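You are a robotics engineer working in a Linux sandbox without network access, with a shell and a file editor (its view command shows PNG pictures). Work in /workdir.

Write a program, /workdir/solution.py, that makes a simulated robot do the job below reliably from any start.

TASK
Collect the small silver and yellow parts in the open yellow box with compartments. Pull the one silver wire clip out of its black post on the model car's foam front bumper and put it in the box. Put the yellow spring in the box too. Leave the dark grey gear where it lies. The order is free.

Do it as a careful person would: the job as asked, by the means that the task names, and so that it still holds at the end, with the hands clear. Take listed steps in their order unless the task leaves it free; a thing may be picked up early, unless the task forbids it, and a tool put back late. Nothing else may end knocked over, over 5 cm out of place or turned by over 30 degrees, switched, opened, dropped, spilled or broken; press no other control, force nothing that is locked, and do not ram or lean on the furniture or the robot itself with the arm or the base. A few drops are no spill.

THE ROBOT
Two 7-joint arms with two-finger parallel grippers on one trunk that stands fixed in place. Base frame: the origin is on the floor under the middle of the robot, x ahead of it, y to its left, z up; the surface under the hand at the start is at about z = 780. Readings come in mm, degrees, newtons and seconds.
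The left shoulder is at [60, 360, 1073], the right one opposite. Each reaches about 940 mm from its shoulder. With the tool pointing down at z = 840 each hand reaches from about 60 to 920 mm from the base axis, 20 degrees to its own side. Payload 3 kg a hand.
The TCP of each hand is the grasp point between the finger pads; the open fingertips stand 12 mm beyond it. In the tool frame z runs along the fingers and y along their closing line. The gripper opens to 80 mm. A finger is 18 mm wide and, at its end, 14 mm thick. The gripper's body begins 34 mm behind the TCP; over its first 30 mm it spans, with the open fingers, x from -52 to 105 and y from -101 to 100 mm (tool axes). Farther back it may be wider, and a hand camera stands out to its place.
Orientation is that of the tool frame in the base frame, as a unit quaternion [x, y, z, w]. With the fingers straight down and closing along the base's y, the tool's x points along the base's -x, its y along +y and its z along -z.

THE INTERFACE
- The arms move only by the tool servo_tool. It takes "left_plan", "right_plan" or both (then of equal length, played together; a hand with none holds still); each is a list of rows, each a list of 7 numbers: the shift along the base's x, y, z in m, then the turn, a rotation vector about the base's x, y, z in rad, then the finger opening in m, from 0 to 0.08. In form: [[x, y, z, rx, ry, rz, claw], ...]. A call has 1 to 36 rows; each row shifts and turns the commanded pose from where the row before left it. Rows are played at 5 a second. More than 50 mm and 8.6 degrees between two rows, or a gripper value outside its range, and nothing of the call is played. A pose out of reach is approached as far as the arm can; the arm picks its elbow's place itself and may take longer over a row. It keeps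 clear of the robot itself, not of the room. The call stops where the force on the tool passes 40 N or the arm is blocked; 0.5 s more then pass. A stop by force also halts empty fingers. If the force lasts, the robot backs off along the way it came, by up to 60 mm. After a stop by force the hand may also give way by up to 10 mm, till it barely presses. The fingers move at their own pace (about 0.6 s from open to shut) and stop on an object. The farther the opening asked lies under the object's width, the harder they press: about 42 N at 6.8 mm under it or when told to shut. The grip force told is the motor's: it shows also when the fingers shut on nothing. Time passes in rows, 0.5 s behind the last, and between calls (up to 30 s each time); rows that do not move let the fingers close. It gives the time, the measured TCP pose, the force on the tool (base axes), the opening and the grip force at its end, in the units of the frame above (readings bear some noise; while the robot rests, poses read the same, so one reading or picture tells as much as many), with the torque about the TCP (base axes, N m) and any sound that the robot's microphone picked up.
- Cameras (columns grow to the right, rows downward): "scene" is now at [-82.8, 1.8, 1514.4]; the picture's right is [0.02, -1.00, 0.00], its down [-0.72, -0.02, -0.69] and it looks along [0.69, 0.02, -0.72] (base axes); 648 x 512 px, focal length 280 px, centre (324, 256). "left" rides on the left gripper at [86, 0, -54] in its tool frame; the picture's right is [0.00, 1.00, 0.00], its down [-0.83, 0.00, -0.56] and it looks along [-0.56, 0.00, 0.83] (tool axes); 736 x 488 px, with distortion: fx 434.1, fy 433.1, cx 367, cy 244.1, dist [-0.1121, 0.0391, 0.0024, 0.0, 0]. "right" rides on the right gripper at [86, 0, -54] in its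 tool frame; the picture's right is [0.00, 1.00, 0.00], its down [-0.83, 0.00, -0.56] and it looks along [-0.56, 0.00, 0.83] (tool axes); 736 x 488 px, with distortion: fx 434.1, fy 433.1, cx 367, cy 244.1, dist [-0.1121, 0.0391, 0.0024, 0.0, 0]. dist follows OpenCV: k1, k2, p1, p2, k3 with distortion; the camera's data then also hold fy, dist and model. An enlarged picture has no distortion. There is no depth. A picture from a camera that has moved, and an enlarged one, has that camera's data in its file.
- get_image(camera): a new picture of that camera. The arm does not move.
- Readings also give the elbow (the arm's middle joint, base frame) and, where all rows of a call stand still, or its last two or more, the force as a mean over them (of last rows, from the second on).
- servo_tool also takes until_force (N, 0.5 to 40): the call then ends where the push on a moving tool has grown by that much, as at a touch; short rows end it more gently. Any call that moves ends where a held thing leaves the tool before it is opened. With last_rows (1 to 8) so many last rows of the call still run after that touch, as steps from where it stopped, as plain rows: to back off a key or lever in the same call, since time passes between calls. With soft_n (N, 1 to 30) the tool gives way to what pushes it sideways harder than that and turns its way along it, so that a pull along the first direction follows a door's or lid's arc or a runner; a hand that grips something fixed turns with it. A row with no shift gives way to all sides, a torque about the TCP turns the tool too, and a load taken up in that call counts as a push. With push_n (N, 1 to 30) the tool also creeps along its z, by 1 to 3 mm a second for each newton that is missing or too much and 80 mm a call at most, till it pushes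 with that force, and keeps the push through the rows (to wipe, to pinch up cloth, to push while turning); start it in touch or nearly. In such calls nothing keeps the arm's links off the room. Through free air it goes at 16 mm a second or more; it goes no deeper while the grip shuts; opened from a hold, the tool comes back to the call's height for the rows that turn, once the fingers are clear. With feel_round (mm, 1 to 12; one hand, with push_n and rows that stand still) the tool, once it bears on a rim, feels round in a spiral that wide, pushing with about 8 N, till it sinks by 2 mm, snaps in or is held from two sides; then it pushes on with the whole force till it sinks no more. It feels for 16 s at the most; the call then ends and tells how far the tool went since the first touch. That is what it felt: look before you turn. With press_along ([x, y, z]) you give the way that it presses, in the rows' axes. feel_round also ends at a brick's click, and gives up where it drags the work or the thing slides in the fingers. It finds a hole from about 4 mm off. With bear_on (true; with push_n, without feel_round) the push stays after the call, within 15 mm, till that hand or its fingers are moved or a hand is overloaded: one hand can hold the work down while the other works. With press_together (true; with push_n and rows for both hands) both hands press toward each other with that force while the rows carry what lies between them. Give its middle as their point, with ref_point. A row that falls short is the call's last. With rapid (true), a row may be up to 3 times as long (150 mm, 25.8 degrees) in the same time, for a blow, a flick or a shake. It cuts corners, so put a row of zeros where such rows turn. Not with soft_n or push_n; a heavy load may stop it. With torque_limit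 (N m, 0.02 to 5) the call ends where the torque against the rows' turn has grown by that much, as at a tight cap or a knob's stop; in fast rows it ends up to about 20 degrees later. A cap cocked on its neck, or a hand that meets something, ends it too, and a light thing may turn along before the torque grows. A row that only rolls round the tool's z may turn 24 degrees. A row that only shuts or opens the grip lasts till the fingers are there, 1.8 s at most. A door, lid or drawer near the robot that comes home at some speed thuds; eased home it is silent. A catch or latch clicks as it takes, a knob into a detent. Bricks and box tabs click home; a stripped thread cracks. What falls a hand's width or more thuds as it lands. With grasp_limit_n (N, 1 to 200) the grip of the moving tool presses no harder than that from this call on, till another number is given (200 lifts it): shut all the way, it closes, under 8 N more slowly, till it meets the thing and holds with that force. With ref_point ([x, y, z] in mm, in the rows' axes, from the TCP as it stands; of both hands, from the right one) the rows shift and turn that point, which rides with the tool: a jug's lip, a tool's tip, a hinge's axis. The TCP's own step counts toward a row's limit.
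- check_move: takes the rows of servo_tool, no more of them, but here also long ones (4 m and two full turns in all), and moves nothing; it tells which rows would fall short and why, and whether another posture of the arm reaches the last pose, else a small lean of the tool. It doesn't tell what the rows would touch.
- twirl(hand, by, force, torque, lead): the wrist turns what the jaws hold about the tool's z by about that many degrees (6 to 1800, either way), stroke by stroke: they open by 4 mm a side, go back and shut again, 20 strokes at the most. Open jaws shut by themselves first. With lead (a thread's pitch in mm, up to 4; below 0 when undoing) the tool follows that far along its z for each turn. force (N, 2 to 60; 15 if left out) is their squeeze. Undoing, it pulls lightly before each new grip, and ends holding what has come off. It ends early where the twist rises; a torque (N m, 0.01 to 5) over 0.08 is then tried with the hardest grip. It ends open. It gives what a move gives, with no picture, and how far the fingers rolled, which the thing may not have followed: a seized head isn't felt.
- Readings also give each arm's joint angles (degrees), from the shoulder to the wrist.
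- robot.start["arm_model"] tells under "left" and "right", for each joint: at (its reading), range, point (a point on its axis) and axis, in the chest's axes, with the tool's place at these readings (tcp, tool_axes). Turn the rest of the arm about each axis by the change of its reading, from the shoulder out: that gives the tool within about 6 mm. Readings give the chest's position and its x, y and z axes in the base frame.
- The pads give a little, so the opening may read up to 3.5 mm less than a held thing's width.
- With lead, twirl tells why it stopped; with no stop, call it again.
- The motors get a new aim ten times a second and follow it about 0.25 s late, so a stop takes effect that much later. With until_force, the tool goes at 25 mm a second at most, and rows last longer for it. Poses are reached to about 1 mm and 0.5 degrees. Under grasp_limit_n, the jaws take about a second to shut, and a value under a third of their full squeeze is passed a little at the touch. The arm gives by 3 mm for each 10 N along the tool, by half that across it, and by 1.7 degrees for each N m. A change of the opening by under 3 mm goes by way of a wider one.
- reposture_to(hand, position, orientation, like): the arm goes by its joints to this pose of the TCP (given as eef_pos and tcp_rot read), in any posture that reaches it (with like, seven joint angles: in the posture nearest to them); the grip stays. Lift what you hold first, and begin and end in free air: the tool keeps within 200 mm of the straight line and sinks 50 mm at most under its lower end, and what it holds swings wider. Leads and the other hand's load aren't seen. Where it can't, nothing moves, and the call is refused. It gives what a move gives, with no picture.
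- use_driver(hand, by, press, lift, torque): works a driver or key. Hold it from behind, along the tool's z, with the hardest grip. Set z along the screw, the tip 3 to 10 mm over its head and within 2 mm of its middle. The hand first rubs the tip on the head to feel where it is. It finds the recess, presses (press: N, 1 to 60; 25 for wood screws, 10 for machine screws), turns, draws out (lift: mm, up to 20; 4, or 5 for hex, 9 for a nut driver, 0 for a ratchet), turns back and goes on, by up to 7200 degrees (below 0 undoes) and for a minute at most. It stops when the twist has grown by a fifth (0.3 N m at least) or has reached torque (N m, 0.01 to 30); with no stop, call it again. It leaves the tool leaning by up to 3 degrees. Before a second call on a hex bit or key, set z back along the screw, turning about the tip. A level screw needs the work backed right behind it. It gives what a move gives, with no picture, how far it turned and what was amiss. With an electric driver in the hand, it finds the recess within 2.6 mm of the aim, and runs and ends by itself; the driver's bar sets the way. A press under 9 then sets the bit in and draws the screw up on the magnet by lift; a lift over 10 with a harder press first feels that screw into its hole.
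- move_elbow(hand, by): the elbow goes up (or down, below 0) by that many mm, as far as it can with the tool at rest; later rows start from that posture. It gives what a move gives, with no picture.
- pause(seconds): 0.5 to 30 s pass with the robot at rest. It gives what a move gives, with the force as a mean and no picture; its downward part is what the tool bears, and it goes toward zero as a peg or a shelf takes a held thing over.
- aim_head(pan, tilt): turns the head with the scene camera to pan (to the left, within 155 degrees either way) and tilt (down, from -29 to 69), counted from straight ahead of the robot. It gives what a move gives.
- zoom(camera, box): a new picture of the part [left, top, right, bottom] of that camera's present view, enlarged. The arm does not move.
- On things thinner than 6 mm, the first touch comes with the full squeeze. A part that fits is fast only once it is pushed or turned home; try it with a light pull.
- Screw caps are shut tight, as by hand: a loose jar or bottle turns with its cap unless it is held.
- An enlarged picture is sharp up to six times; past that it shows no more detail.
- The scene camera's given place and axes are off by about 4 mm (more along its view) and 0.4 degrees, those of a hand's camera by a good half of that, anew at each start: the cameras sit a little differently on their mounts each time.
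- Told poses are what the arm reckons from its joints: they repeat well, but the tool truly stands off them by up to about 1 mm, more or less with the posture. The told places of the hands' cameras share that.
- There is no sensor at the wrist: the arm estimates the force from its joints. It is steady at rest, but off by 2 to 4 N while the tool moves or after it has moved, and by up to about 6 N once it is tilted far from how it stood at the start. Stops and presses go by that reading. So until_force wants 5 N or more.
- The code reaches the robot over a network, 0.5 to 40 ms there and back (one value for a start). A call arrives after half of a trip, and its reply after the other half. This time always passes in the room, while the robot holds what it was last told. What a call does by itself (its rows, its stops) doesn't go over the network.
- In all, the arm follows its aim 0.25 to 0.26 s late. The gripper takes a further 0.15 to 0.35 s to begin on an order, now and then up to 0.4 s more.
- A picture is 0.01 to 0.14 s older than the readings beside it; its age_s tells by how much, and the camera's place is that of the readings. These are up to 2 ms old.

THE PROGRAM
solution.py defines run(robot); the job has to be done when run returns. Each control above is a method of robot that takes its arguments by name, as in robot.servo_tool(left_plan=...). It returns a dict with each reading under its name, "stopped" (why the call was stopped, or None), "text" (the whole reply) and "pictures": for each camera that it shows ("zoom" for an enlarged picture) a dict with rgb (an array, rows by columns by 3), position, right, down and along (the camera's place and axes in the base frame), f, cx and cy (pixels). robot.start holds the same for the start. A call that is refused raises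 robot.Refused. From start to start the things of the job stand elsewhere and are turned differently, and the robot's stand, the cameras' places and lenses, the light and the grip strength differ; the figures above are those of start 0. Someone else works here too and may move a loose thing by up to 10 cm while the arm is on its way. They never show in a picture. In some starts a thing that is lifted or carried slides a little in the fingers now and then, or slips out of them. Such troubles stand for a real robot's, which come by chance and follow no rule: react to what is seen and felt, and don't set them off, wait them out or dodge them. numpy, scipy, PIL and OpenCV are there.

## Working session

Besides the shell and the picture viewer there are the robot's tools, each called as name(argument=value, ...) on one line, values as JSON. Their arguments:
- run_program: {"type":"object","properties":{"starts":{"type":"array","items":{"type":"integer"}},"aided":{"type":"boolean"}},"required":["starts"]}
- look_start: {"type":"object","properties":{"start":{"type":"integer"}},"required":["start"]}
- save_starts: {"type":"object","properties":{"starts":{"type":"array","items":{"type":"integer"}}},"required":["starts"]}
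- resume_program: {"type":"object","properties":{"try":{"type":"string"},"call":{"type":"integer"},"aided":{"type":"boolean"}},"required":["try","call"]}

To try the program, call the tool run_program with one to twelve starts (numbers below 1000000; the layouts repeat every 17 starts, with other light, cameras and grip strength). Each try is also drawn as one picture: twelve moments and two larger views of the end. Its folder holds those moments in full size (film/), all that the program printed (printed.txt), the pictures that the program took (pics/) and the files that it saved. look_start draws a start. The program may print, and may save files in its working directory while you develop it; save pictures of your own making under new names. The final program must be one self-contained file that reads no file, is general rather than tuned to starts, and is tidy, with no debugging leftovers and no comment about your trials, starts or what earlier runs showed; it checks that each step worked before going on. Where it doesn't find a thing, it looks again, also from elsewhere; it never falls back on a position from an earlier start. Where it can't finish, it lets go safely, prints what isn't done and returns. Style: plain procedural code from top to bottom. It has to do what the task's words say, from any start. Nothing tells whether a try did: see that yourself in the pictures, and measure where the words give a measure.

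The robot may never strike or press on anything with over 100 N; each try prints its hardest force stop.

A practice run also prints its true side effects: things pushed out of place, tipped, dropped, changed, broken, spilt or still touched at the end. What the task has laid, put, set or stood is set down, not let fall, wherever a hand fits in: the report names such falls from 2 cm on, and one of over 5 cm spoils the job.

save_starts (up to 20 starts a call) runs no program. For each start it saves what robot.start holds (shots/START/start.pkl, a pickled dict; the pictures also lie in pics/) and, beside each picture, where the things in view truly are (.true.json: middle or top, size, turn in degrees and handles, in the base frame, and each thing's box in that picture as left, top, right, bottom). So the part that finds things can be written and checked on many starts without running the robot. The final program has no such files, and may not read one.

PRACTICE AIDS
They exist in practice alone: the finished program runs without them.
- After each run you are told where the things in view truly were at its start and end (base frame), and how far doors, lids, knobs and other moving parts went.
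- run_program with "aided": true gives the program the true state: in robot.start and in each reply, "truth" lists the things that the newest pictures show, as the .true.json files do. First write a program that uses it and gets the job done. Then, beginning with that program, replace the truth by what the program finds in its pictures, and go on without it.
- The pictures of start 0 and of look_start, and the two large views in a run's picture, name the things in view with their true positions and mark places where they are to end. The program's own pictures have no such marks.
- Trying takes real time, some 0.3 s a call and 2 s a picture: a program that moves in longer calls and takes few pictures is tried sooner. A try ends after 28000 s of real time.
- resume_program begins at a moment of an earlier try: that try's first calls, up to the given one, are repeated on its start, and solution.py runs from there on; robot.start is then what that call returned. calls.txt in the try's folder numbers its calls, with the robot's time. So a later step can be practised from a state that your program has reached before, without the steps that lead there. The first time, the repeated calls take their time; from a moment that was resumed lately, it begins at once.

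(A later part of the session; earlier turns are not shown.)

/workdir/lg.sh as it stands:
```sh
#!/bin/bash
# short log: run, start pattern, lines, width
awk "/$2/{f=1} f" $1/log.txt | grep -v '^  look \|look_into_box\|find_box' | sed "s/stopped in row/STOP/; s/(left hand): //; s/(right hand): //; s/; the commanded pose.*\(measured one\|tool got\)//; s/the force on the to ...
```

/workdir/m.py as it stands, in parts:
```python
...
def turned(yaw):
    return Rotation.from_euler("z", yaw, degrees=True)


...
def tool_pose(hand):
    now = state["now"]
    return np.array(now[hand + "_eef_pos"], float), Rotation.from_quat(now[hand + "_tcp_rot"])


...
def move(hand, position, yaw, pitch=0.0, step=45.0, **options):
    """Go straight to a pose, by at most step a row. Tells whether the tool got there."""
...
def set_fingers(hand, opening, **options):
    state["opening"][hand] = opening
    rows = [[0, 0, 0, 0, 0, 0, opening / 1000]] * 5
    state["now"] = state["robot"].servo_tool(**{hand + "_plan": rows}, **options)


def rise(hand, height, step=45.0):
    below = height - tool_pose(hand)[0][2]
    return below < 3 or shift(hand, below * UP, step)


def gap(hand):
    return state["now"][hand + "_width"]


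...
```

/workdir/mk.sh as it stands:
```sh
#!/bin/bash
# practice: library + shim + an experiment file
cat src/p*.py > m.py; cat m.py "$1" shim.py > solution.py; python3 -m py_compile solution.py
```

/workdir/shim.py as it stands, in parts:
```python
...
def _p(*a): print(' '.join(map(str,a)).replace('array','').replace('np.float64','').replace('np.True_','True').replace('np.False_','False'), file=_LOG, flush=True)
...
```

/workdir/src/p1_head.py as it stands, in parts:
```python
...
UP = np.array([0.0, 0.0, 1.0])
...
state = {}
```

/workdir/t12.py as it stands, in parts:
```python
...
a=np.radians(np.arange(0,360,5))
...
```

```bash
cd /workdir && python3 - <<'EOF'
import cv2,glob,numpy as np
im=cv2.imread(glob.glob('runs/023_start3/pics/19[78]_zoom.png')[0])
cv2.imwrite('v/a.png',cv2.resize(im[340:488,300:560],None,fx=4,fy=4,interpolation=cv2.INTER_CUBIC))
EOF
grep -n 'gap, 1.6\|RES' runs/023_start3/log.txt | head -1; ./lg.sh runs/023_start3 'kind.: .180, -48' 14 220
```

```text
69:RES [-1.1  1.5] 0.95 left ((180, -48), 23, 'lead', 'gap', 1.6, 'dz', (1.4)) False [-50.5 162.5 862. ] (-84.0, 84)
 plan_grasp -> {position: ([754.6, 169.4, 797. ]), yaw: (-215.9), pitch: -48, opening: (23.0), square: False, kind: (180, -48), tips: 0, lead: ([-56.6, 56.6, 9. ]), way_out: ([-56.6, 56.6, 0. ])} 1.1s
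#58 t71.6 l n5 [734.0, 173.2, 1005.9] F [-0.6, -1.4, 0.8] w 22.6 0.0 q7 6.3 
#59 t79.4 l n36 [700.0, 223.4, 990.4] F [-0.4, -1.7, -1.4] w 22.6 0.1 q7 -138.7 
#60 t81.2 l n6 [697.3, 226.4, 990.2] F [0.0, -0.7, -1.6] w 22.6 0.0 q7 -159.8 
#61 t82.7 l n5 [698.5, 226.0, 855.2] F [-0.7, 0.4, 0.7] w 22.6 0.0 q7 -166.8 
#62 t85.8 l n13 [698.1, 226.5, 805.7] F [-3.0, 0.0, -0.7] w 22.6 0.1 q7 -171.8 
#63 t90.6 l n21 [755.7, 169.3, 806.6] F [-1.2, 0.2, 0.0] w 22.6 0.0 q7 -168.1 
#64 t91.5 l n2 [754.0, 169.1, 800.1] F [-1.0, -1.9, -0.7] w 22.6 0.1 q7 -168.0 
#65 t93.4 l n8 [754.2, 169.0, 797.5] F [-0.9, -1.6, 1.2] w 22.6 0.0 q7 -168.2 STOP 7 touch 
#66 t96.1 l n5 [754.9, 169.2, 798.4] F [-1.4, 0.4, 3.0] w 1.6 18.5 q7 -168.2 {body clip: ([761.0, 164.0, 790.0], -154.0, 105, [780.0, 800.0])}
#67 t96.9 l n1 [753.9, 168.7, 801.2] F [-2.0, -2.2, -1.8] w 2.0 18.9 q7 -167.6 {body clip: ([760.0, 164.0, 792.0], -143.0, 99, [783.0, 800.0])}
#68 t100.6 l n16 [698.3, 226.5, 801.3] F [-0.1, -1.2, -0.3] w 2.0 10.3 q7 -171.3 {body clip: ([703.0, 222.0, 789.0], -79.0, 84, [781.0, 797.0])}
#69 t101.3 l n1 [698.2, 226.2, 799.3] F [-2.2, -0.1, 0.4] w 2.0 11.1 q7 -172.5 {body clip: ([703.0, 222.0, 787.0], -81.0, 84, [779.0, 795.0])}
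#70 t103.2 l n5 [698.2, 226.0, 799.3] F [-2.4, -0.7, -1.4] w 20.3 0.1 q7 -172.5 {body clip: ([698.0, 215.0, 787.0], -85.0, 84, [779.0, 795.0])}
```

View /workdir/v/a.png

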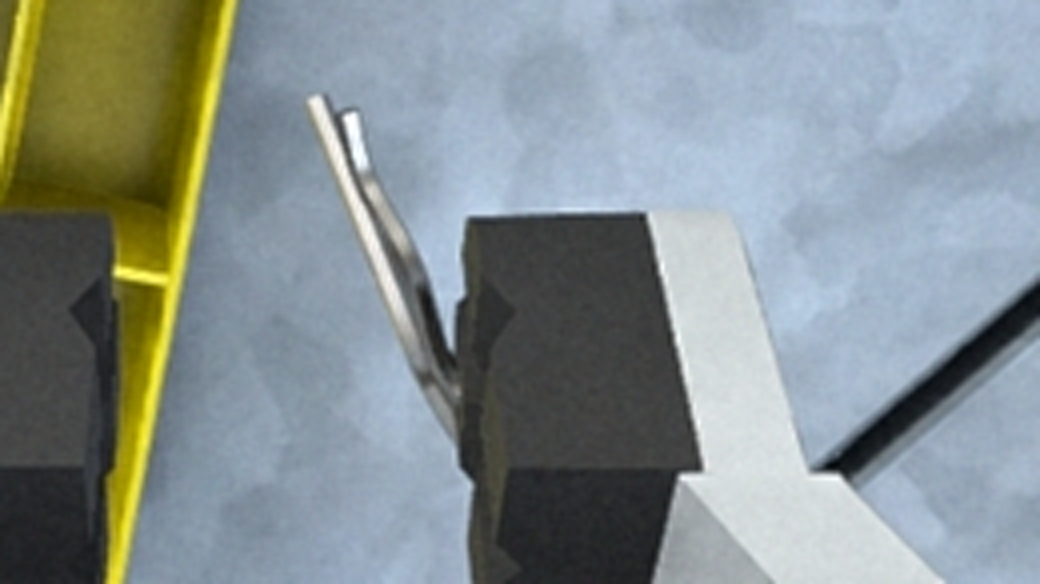

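```bash
cd /workdir && cat > e_stick.py <<'EOF'
def true_of(name): return np.array(_T[name][0])
MODES=[(2.0,10),(2.6,10),(1.4,10),(0,3),(5.5,8)]
def run(robot):
    state.update(robot=robot, now=robot.start, mount={}, mount_error={}, yaw={'left':0.,'right':0.}, opening={'left':0.,'right':80.}, car=None, box=None, pan=None, working='left', holder=None)
    h='left'; move(h,np.array([660.,210,900]),0,0); rng=np.random.default_rng(1)
    home=np.array([650.,200,783])
    for k in range(45):
        target,limit=MODES[k%3 if k<30 else 3+(k>=36)]
        c=true_of('body clip'); yaw,tilt=_T['body clip'][1:3]; c[2]=783 if c[0]>660 else 780
        axis=yaw+(90 if tilt<95 else -90); yaw=(axis+100)%180-100
        at=c+turned(axis).apply([-3,0,0])+12*UP+np.r_[rng.normal(0,.7,2),0]
        set_fingers(h,23); move(h,at+50*UP,yaw); move(h,at+4*UP,yaw,0,8); move(h,at-4*UP,yaw,0,1,until_force=5)
        z=tool_pose(h)[0][2]
        set_fingers(h,target,grasp_limit_n=limit); g=gap(h),state['now']['left_grasp_force']
        rise(h,860,20); up=true_of('body clip')[2]>830; g2=gap(h),state['now']['left_grasp_force']; st=state['now']['stopped']
        p=home+np.r_[rng.uniform(-25,25,2),0]; y2=rng.uniform(-60,40)
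        if up:
            move(h,np.r_[p[:2],860],y2); up2=true_of('body clip')[2]>830; move(h,np.r_[p[:2],798],y2,0,8); set_fingers(h,15); rise(h,860,20)
        stuck=true_of('body clip')[2]>830
        _p('RES',target,limit,'tilt',tilt,'z',round(z-at[2],1),g,g2,'up',up,up and up2,'STUCK'*int(stuck),'left'*bool(st))
        if stuck: return
EOF
./mk.sh e_stick.py
```

```text
(no output)
```

resume_program(try="020_start18", call=31, aided=true)

```text
start 18: the program ran to its end; ended at 542 s after 279 calls; force stops 8, the hardest at 40 N; side effects: none; picture: runs/024_start18/film.png
truly, at the start (base frame, mm): front left body pad middle [840.0, 87.0, 922.0], turned to -0.0 degrees (shut -12.0, open 12.0); body clip middle [836.0, 87.0, 912.0], turned -90.0 degrees; parts tray middle [479.0, 201.0, 795.0], turned 88.0 degrees; shock spring middle [570.0, -210.0, 802.0], turned -90.0 degrees; rear left wheel nut middle [750.0, -326.0, 880.0], turned -90.0 degrees; rear left wheel hub middle [761.0, -326.0, 880.0], turned to 0.0 degrees (shut 0.0, open 360.0); rear left wheel middle [772.0, -326.0, 880.0], turned -90.0 degrees; rear left tyre warmer middle [771.0, -326.0, 879.0], turned -90.0 degrees; pinion gear middle [510.0, -310.0, 787.0], turned -90.0 degrees; black battery plug middle [838.0, -154.0, 888.0], turned -90.0 degrees; left battery strap middle [853.0, -215.0, 881.0], turned to -0.0 degrees (shut 0.0, open 100.0); motor fan rotor middle [829.0, -100.0, 876.0], turned to 0.0 degrees (shut 0.0, open 360.0); front left wheel nut middle [750.0, 4.0, 880.0], turned -90.0 degrees; battery pack middle [853.0, -220.0, 867.0], turned -90.0 degrees; front left wheel hub middle [762.0, 4.0, 880.0], turned to -0.0 degrees (shut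 0.0, open 360.0); socket screw middle [507.0, 172.0, 786.0], turned 154.0 degrees
truly, at the end (base frame, mm): front left body pad middle [841.0, 87.0, 922.0], turned to 2.6 degrees (shut -12.0, open 12.0); body clip middle [648.0, 210.0, 783.0], turned 47.0 degrees; parts tray middle [479.0, 201.0, 795.0], turned 88.0 degrees; shock spring middle [570.0, -210.0, 802.0], turned -90.0 degrees; leaf crumb middle [784.0, 144.0, 784.0], turned -112.0 degrees; dusting brush middle [780.0, 290.0, 792.0], turned -3.0 degrees; front left wheel nut middle [751.0, 4.0, 881.0], turned -90.0 degrees; front left wheel hub middle [762.0, 4.0, 881.0], turned to -0.1 degrees (shut 0.0, open 360.0); front left wheel middle [773.0, 4.0, 881.0], turned -90.0 degrees; front left tyre warmer middle [772.0, 4.0, 879.0], turned -90.0 degrees; sponge middle [760.0, 410.0, 796.0]; front left steering knuckle middle [783.0, 4.0, 883.0], turned to 0.0 degrees (shut -18.0, open 18.0); motor fan rotor middle [830.0, -100.0, 877.0], turned to 0.0 degrees (shut 0.0, open 360.0); battery pack middle [870.0, 489.0, 791.0], turned -90.0 degrees; front left warmer lead middle [891.0, -69.0, 788.0]; car power button middle [938.0, -36.0, 902.0], slid to -0.0 (shut 0.0, open 2.0)
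truly, parts that move: front left body pad turns from -12 (shut) to 12 (open) degrees: -0 at the start, -0 to 2.6 on the way, 2.6 at the end; rear left wheel hub turns from 0 (shut) to 360 (open) degrees: 0 at the start, 0 to 0 on the way, 0 at the end; left battery strap turns from 0 (shut) to 100 (open) degrees: -0 at the start, -0 to -0 on the way, -0 at the end; motor fan rotor turns from 0 (shut) to 360 (open) degrees: 0 at the start, 0 to 0 on the way, 0 at the end; front left wheel hub turns from 0 (shut) to 360 (open) degrees: -0 at the start, -0.1 to -0 on the way, -0.1 at the end; front left steering knuckle turns from -18 (shut) to 18 (open) degrees: 0 at the start, 0 to 0 on the way, 0 at the end; car power button slides from 0 (shut) to 2 (open) mm: -0 at the start, -0 to -0 on the way, -0 at the end
```

```bash
cd /workdir && grep RES runs/024*/log.txt | sort -s -k2,3 | cut -c5-200
```

```text
0 3 tilt 90 z 4.8 (0.0, 9.1) (0.0, 8.0) up False False  
0 3 tilt 90 z 4.8 (0.0, 27.6) (0.0, 27.3) up False False  
0 3 tilt 90 z 5.2 (18.5, 0.1) (0.0, 0.0) up False False  
0 3 tilt 90 z 4.9 (0.0, 25.1) (0.0, 24.6) up False False  
0 3 tilt 90 z 4.9 (0.0, 16.4) (0.0, 17.7) up False False  
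0 3 tilt 90 z 5.0 (0.0, 29.1) (0.0, 29.9) up False False  
1.4 10 tilt 81 z 0.4 (8.6, 12.1) (8.6, 12.5) up True True  
1.4 10 tilt 89 z 4.8 (0.0, 11.9) (0.0, 11.5) up False False  
1.4 10 tilt 89 z 4.9 (0.0, 7.5) (0.0, 7.3) up False False  
1.4 10 tilt 89 z 5.1 (0.0, 7.3) (0.0, 7.4) up False False  
1.4 10 tilt 89 z 5.1 (0.0, 3.9) (0.0, 4.3) up False False  
1.4 10 tilt 89 z 4.8 (0.0, 29.2) (0.0, 29.0) up False False  
1.4 10 tilt 90 z 5.0 (0.0, 5.6) (0.0, 5.5) up False False  
1.4 10 tilt 90 z 4.9 (0.0, 1.5) (0.0, 1.8) up False False  
1.4 10 tilt 90 z 4.8 (0.0, 0.9) (0.0, 1.8) up False False  
1.4 10 tilt 90 z 4.8 (0.0, 7.5) (0.0, 7.7) up False False  
2.0 10 tilt 78 z 0.8 (8.8, 10.5) (8.8, 11.2) up True True  
2.0 10 tilt 87 z 3.6 (2.5, 1.9) (1.8, 0.1) up False False  
2.0 10 tilt 89 z 4.8 (3.2, 0.6) (3.1, 0.0) up False False  
2.0 10 tilt 89 z 4.8 (2.0, 0.0) (2.0, 0.1) up False False  
2.0 10 tilt 89 z 5.1 (2.0, 0.1) (2.0, 0.0) up False False  
2.0 10 tilt 89 z 4.8 (2.0, 0.0) (2.0, 0.0) up False False  
2.0 10 tilt 89 z 4.8 (2.0, 0.1) (2.0, 0.1) up False False  
2.0 10 tilt 90 z 4.8 (2.0, 0.1) (2.0, 0.0) up False False  
2.0 10 tilt 89 z 4.8 (2.0, 0.2) (2.0, 0.1) up False False  
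2.0 10 tilt 90 z 4.9 (2.0, 0.0) (2.0, 0.1) up False False  
2.6 10 tilt 81 z 3.2 (2.9, 0.2) (2.7, 0.0) up False False  
2.6 10 tilt 79 z 4.7 (3.6, 3.4) (2.9, 0.2) up False False  
2.6 10 tilt 89 z 5.0 (2.0, 0.1) (2.0, 0.0) up False False  
2.6 10 tilt 89 z 5.0 (2.0, 0.1) (2.0, 0.1) up False False  
2.6 10 tilt 89 z 4.9 (2.2, 0.1) (2.2, 0.0) up False False  
2.6 10 tilt 89 z 4.9 (2.0, 0.1) (2.0, 0.0) up False False  
2.6 10 tilt 89 z 4.9 (2.2, 0.1) (2.2, 0.1) up False False  
2.6 10 tilt 89 z 5.0 (2.0, 0.1) (2.0, 0.0) up False False  
2.6 10 tilt 90 z 5.0 (2.0, 0.0) (2.0, 0.1) up False False  
2.6 10 tilt 90 z 4.9 (2.0, 0.0) (2.0, 0.1) up False False  
5.5 8 tilt 90 z 5.1 (5.6, 0.1) (5.6, 0.0) up False False  
5.5 8 tilt 90 z 5.0 (5.6, 1.0) (5.2, 0.1) up False False  
5.5 8 tilt 89 z 4.9 (4.7, 0.0) (4.7, 0.0) up False False  
5.5 8 tilt 89 z 4.8 (6.1, 0.0) (6.1, 0.0) up False False  
5.5 8 tilt 90 z 5.0 (6.5, 0.0) (6.5, 0.2) up False False  
5.5 8 tilt 89 z 4.9 (5.6, 0.1) (5.6, 0.2) up False False  
5.5 8 tilt 90 z 4.7 (6.7, 0.1) (6.7, 0.1) up False False  
5.5 8 tilt 90 z 5.0 (5.2, 0.0) (5.2, 0.0) up False False  
5.5 8 tilt 90 z 5.1 (4.7, 0.0) (4.7, 0.1) up False False  
```

```bash
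cd /workdir && ls && wc -l src/*.py && cat build.sh mk.sh lg.sh && cat src/p1_head.py src/p2_motion.py
```

```text
__pycache__
build.sh
cal_dev.py
dev.py
e_drag.py
e_drop.py
e_geo.py
e_rec.py
e_shape.py
e_sq.py
e_stick.py
exp1.py
exp2.py
exp3.py
exp4.py
exp5.py
lg.sh
lib0.py
lk.py
lying.py
m.py
mk.sh
mkset.py
mont.py
pics
runs
shim.py
shots
slide.py
solution.py
src
src_v1
src_v2
src_v3
start0
t1.py
t10.py
t11.py
t12.py
t13.py
t14.py
t15.py
t16.py
t17.py
t2.py
t3.py
t4.py
t5.py
t6.py
t7.py
t8.py
t9.py
tri.py
v
   59 src/p1_head.py
  126 src/p2_motion.py
  123 src/p3_camera.py
  308 src/p4_find.py
  559 src/p5_task.py
 1175 total
#!/bin/bash
cat src/p*.py > m.py
if [ "$1" = final ]; then cp m.py solution.py; else cat m.py shim.py > solution.py; fi
python3 -c "import m"
#!/bin/bash
# practice: library + shim + an experiment file
cat src/p*.py > m.py; cat m.py "$1" shim.py > solution.py; python3 -m py_compile solution.py
#!/bin/bash
# short log: run, start pattern, lines, width
awk "/$2/{f=1} f" $1/log.txt | grep -v '^  look \|look_into_box\|find_box' | sed "s/stopped in row/STOP/; s/(left hand): //; s/(right hand): //; s/; the commanded pose.*\(measured one\|tool got\)//; s/the force on the tool changed by as much as was asked/touch/; s/'//g; s/  */ /g; s/\([0-9]\.[0-9]\)[0-9]\{4,\}/\1/g" | cut -c1-${4:-230} | head -${3:-70}
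"""Put the body clip of the model car and the yellow spring into the parts box.

Lengths are in mm and angles in degrees, in the base frame unless a comment says otherwise.
"""
from itertools import product

import cv2
import numpy as np
from scipy import ndimage, optimize
from scipy.spatial.transform import Rotation

BENCH = 780.0
UP = np.array([0.0, 0.0, 1.0])
SIDE = {"left": 1, "right": -1}
SHOULDER = {"left": np.array([60.0, 360.0, 1073.0]), "right": np.array([60.0, -360.0, 1073.0])}
FINGERTIP = 12.0                        # beyond the TCP

# One half of a hand as boxes (low corner, high corner) in tool axes; a finger's y counts from its pad.
HAND_BOXES = np.array([[[-20, 0, -108], [20, 101, -34]], [[-52, 0, -84], [-28, 17, -44]],
                       [[20, 0, -98], [75, 8, -68]], [[75, 0, -84], [104, 17, -49]],
                       [[-46, 0, -200], [46, 100, -106]]])
FINGER_BOXES = np.array([[[-9, 0, -6], [9, 14, 12]], [[-11, 0, -20], [11, 22, -6]], [[-12, 0, -34], [12, 26, -20]]])

# The car, in its own axes: x across it away from the robot, y to its front.
WHEEL_HEIGHT = BENCH + 100.0            # hub of a car that is on its stand
WHEELBASE = 330.0
MAT, BUMPER_TOP = BENCH + 3.0, BENCH + 102.0
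LOOP_FROM_HUB = np.array([76.5, 83.0, 32.5])
# One side of the clip's loop, from its tip to its neck, counted from the loop's middle.
HALF_LOOP = np.array([[-5.6, 0.0, -1.8], [-4.2, 1.9, -1.35], [-2.2, 3.45, -0.7], [0.0, 4.3, 0.0],
                      [2.2, 3.95, 0.7], [4.0, 2.9, 1.3], [6.0, 1.5, 1.9]])
# The whole clip, from the end of its wavy leg round the loop to the end of its straight leg.
CLIP_WIRE = np.array([[13.6, -3.8, -0.7], [9.8, -2.3, -0.1], [4.0, -4.0, 0.7], [-2.5, -1.2, 1.6], [-9.0, -4.1, 0.0],
                      [-12.3, -2.6, -0.9], [-14.4, -0.2, -1.4], [-12.3, 2.3, -0.9], [-8.7, 4.2, 0.0],
                      [-2.2, 1.6, 1.6], [-1.2, 0.7, 1.4], [15.5, 0.2, -1.4]])
# Where it shows no wire: inside its loop and beyond its ends.
CLIP_BLANKS = np.array([[-8.5, 0, 0]] + [[x, y, -1] for x in (-19, 20) for y in (-3, -1.5, 0, 1.5)])
# The two ways it can lie: roll, tilt, and where along it the wire then stands high enough for a tilted pad.
CLIP_RESTS = ((0, 0, -3), (180, -12, 9))
SURE = 0.65                             # a match of shapes that leaves no doubt

# The box, in its own axes: x along its length.
BOX_HALF = np.array([80.0, 63.7])
BOX_FLOOR, BOX_RIM = BENCH + 3.5, BENCH + 31.0
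DIVIDERS = np.array([[[-80, -1], [80, -1]], [[-47, -64], [-47, -1]], [[0, -64], [0, -1]],
                     [[-27.5, -1], [-27.5, 64]], [[25, -1], [25, 64]]])

SPRING_RADIUS, SPRING_LENGTH = 11.0, 45.0

CLIP_PITCH = 12.0                       # the fingertips lean in under the pad on the post
CLIP_GRIP = np.array([-5.0, 0.0, 6.5])  # the loop's middle, in tool axes
CARRY_HEIGHT, HIGH_OVER_CAR = BENCH + 95.0, BENCH + 210.0

# For each part: its length and width, those of the piece that the pads can catch, where along it they go, how far
# over the ground the fingertips take it when it lies, the squeeze in N, and the openings that show that it is held.
CLIP = {"size": (31, 9), "catch": (12, 6), "grip_at": -3, "tips": 0, "squeeze": 10, "held": (0.5, 13)}
SPRING = {"size": (45, 22), "catch": (45, 22), "grip_at": 0, "tips": 6, "squeeze": 15, "held": (15, 27)}

state = {}


# ---------------------------------------------------------------- moving

def turned(yaw):
    return Rotation.from_euler("z", yaw, degrees=True)


def tool(yaw, pitch=0.0):
    """Fingers down, their tips leaning ahead by pitch, and the whole turned by yaw."""
    return turned(yaw) * Rotation.from_euler("y", 180.0 - pitch, degrees=True)


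def tool_pose(hand):
    now = state["now"]
    return np.array(now[hand + "_eef_pos"], float), Rotation.from_quat(now[hand + "_tcp_rot"])


def tool_angles(hand):
    """The present yaw, counted on from the last one asked for, and the pitch."""
    rotation = tool_pose(hand)[1]
    across = rotation.apply([0, 1, 0])
    yaw = np.degrees(np.arctan2(-across[0], across[1]))
    yaw += 360 * np.round((state["yaw"][hand] - yaw) / 360)
    fingers = (turned(-yaw) * rotation).apply([0, 0, 1])
    return yaw, np.degrees(np.arctan2(fingers[0], -fingers[2]))


def bearing(hand, point):
    """The direction from the shoulder to a point: the yaw at which the wrist is least twisted."""
    way = np.asarray(point[:2]) - SHOULDER[hand][:2]
    return np.degrees(np.arctan2(way[1], way[0]))


def reachable_yaw(hand, point, yaw):
    """The same direction as a yaw, counted so that it lies in the wrist's range."""
    middle = bearing(hand, point) - 45 * SIDE[hand]
    return middle + (yaw - middle + 180) % 360 - 180


def plan_rows(hand, goals, step, turn_step, eased):
    """Rows that lead the tool through goals, each a (position, yaw, pitch)."""
    position, rotation = tool_pose(hand)
    before = np.r_[position, tool_angles(hand)]
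    rows = []
    for goal in goals:
        after = np.r_[goal[0], goal[1], goal[2]]
        change = after - before
        count = max(np.linalg.norm(change[:3]) / step, np.linalg.norm(change[3:]) / turn_step)
        shares = np.linspace(0, 1, int(count * (1.5 if eased else 1)) + 2)[1:]
        for share in shares * shares * (3 - 2 * shares) if eased else shares:
            at = before + share * change
            aim = tool(at[3], at[4])
            turn = (aim * rotation.inv()).as_rotvec()
            rows.append([*((at[:3] - position) / 1000), *turn, state["opening"][hand] / 1000])
            position, rotation = at[:3], aim
        before = after
    return [[float(value) for value in row] for row in rows]


def in_reach(hand, *goals):
    rows = plan_rows(hand, goals, 80.0, 20.0, False)
    try:
        return "fall short" not in state["robot"].check_move(**{hand + "_plan": rows})["text"]
    except state["robot"].Refused:
        return False


def move(hand, position, yaw, pitch=0.0, step=45.0, **options):
    """Go straight to a pose, by at most step a row. Tells whether the tool got there."""
    rows = plan_rows(hand, [(position, yaw, pitch)], step, 7.5, "until_force" not in options)
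    for first in range(0, len(rows), 36):
        state["now"] = state["robot"].servo_tool(**{hand + "_plan": rows[first:first + 36]}, **options)
        state["yaw"][hand] += np.degrees(sum(row[5] for row in rows[first:first + 36]))
        if state["now"]["stopped"]:
            break
    state["yaw"][hand] = tool_angles(hand)[0]
    return not state["now"]["stopped"] and np.linalg.norm(tool_pose(hand)[0] - position) < 4


def shift(hand, by, step=45.0, **options):
    return move(hand, tool_pose(hand)[0] + by, *tool_angles(hand), step, **options)


def set_fingers(hand, opening, **options):
    state["opening"][hand] = opening
    rows = [[0, 0, 0, 0, 0, 0, opening / 1000]] * 5
    state["now"] = state["robot"].servo_tool(**{hand + "_plan": rows}, **options)


def rise(hand, height, step=45.0):
    below = height - tool_pose(hand)[0][2]
    return below < 3 or shift(hand, below * UP, step)


def gap(hand):
    return state["now"][hand + "_width"]


def push(hand):
    return np.array(state["now"][hand + "_wrist_force"], float)


def holds(hand, part):
    return state["opening"][hand] == 0 and part["held"][0] < gap(hand) < part["held"][1]


def park(hand):
    """Lift the hand clear of the work and take it out to its own side."""
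    if hand is not None and rise(hand, HIGH_OVER_CAR):
        move(hand, np.array([380.0, 560.0 * SIDE[hand], BENCH + 300]), 0.0)
    state["working"] = None


def take_hand(*places):
    """The hand to work at these places with: the one at work if it reaches them easily, else the nearer."""
    far = {hand: max(np.linalg.norm(SHOULDER[hand][:2] - place[:2]) for place in places) for hand in SIDE}
    hand = state["working"] if far.get(state["working"], np.inf) < 730 else min(far, key=far.get)
    return work_with(hand)


def work_with(hand):
    if state["working"] != hand:
        park(state["working"])
    state["working"] = hand
    return hand
```

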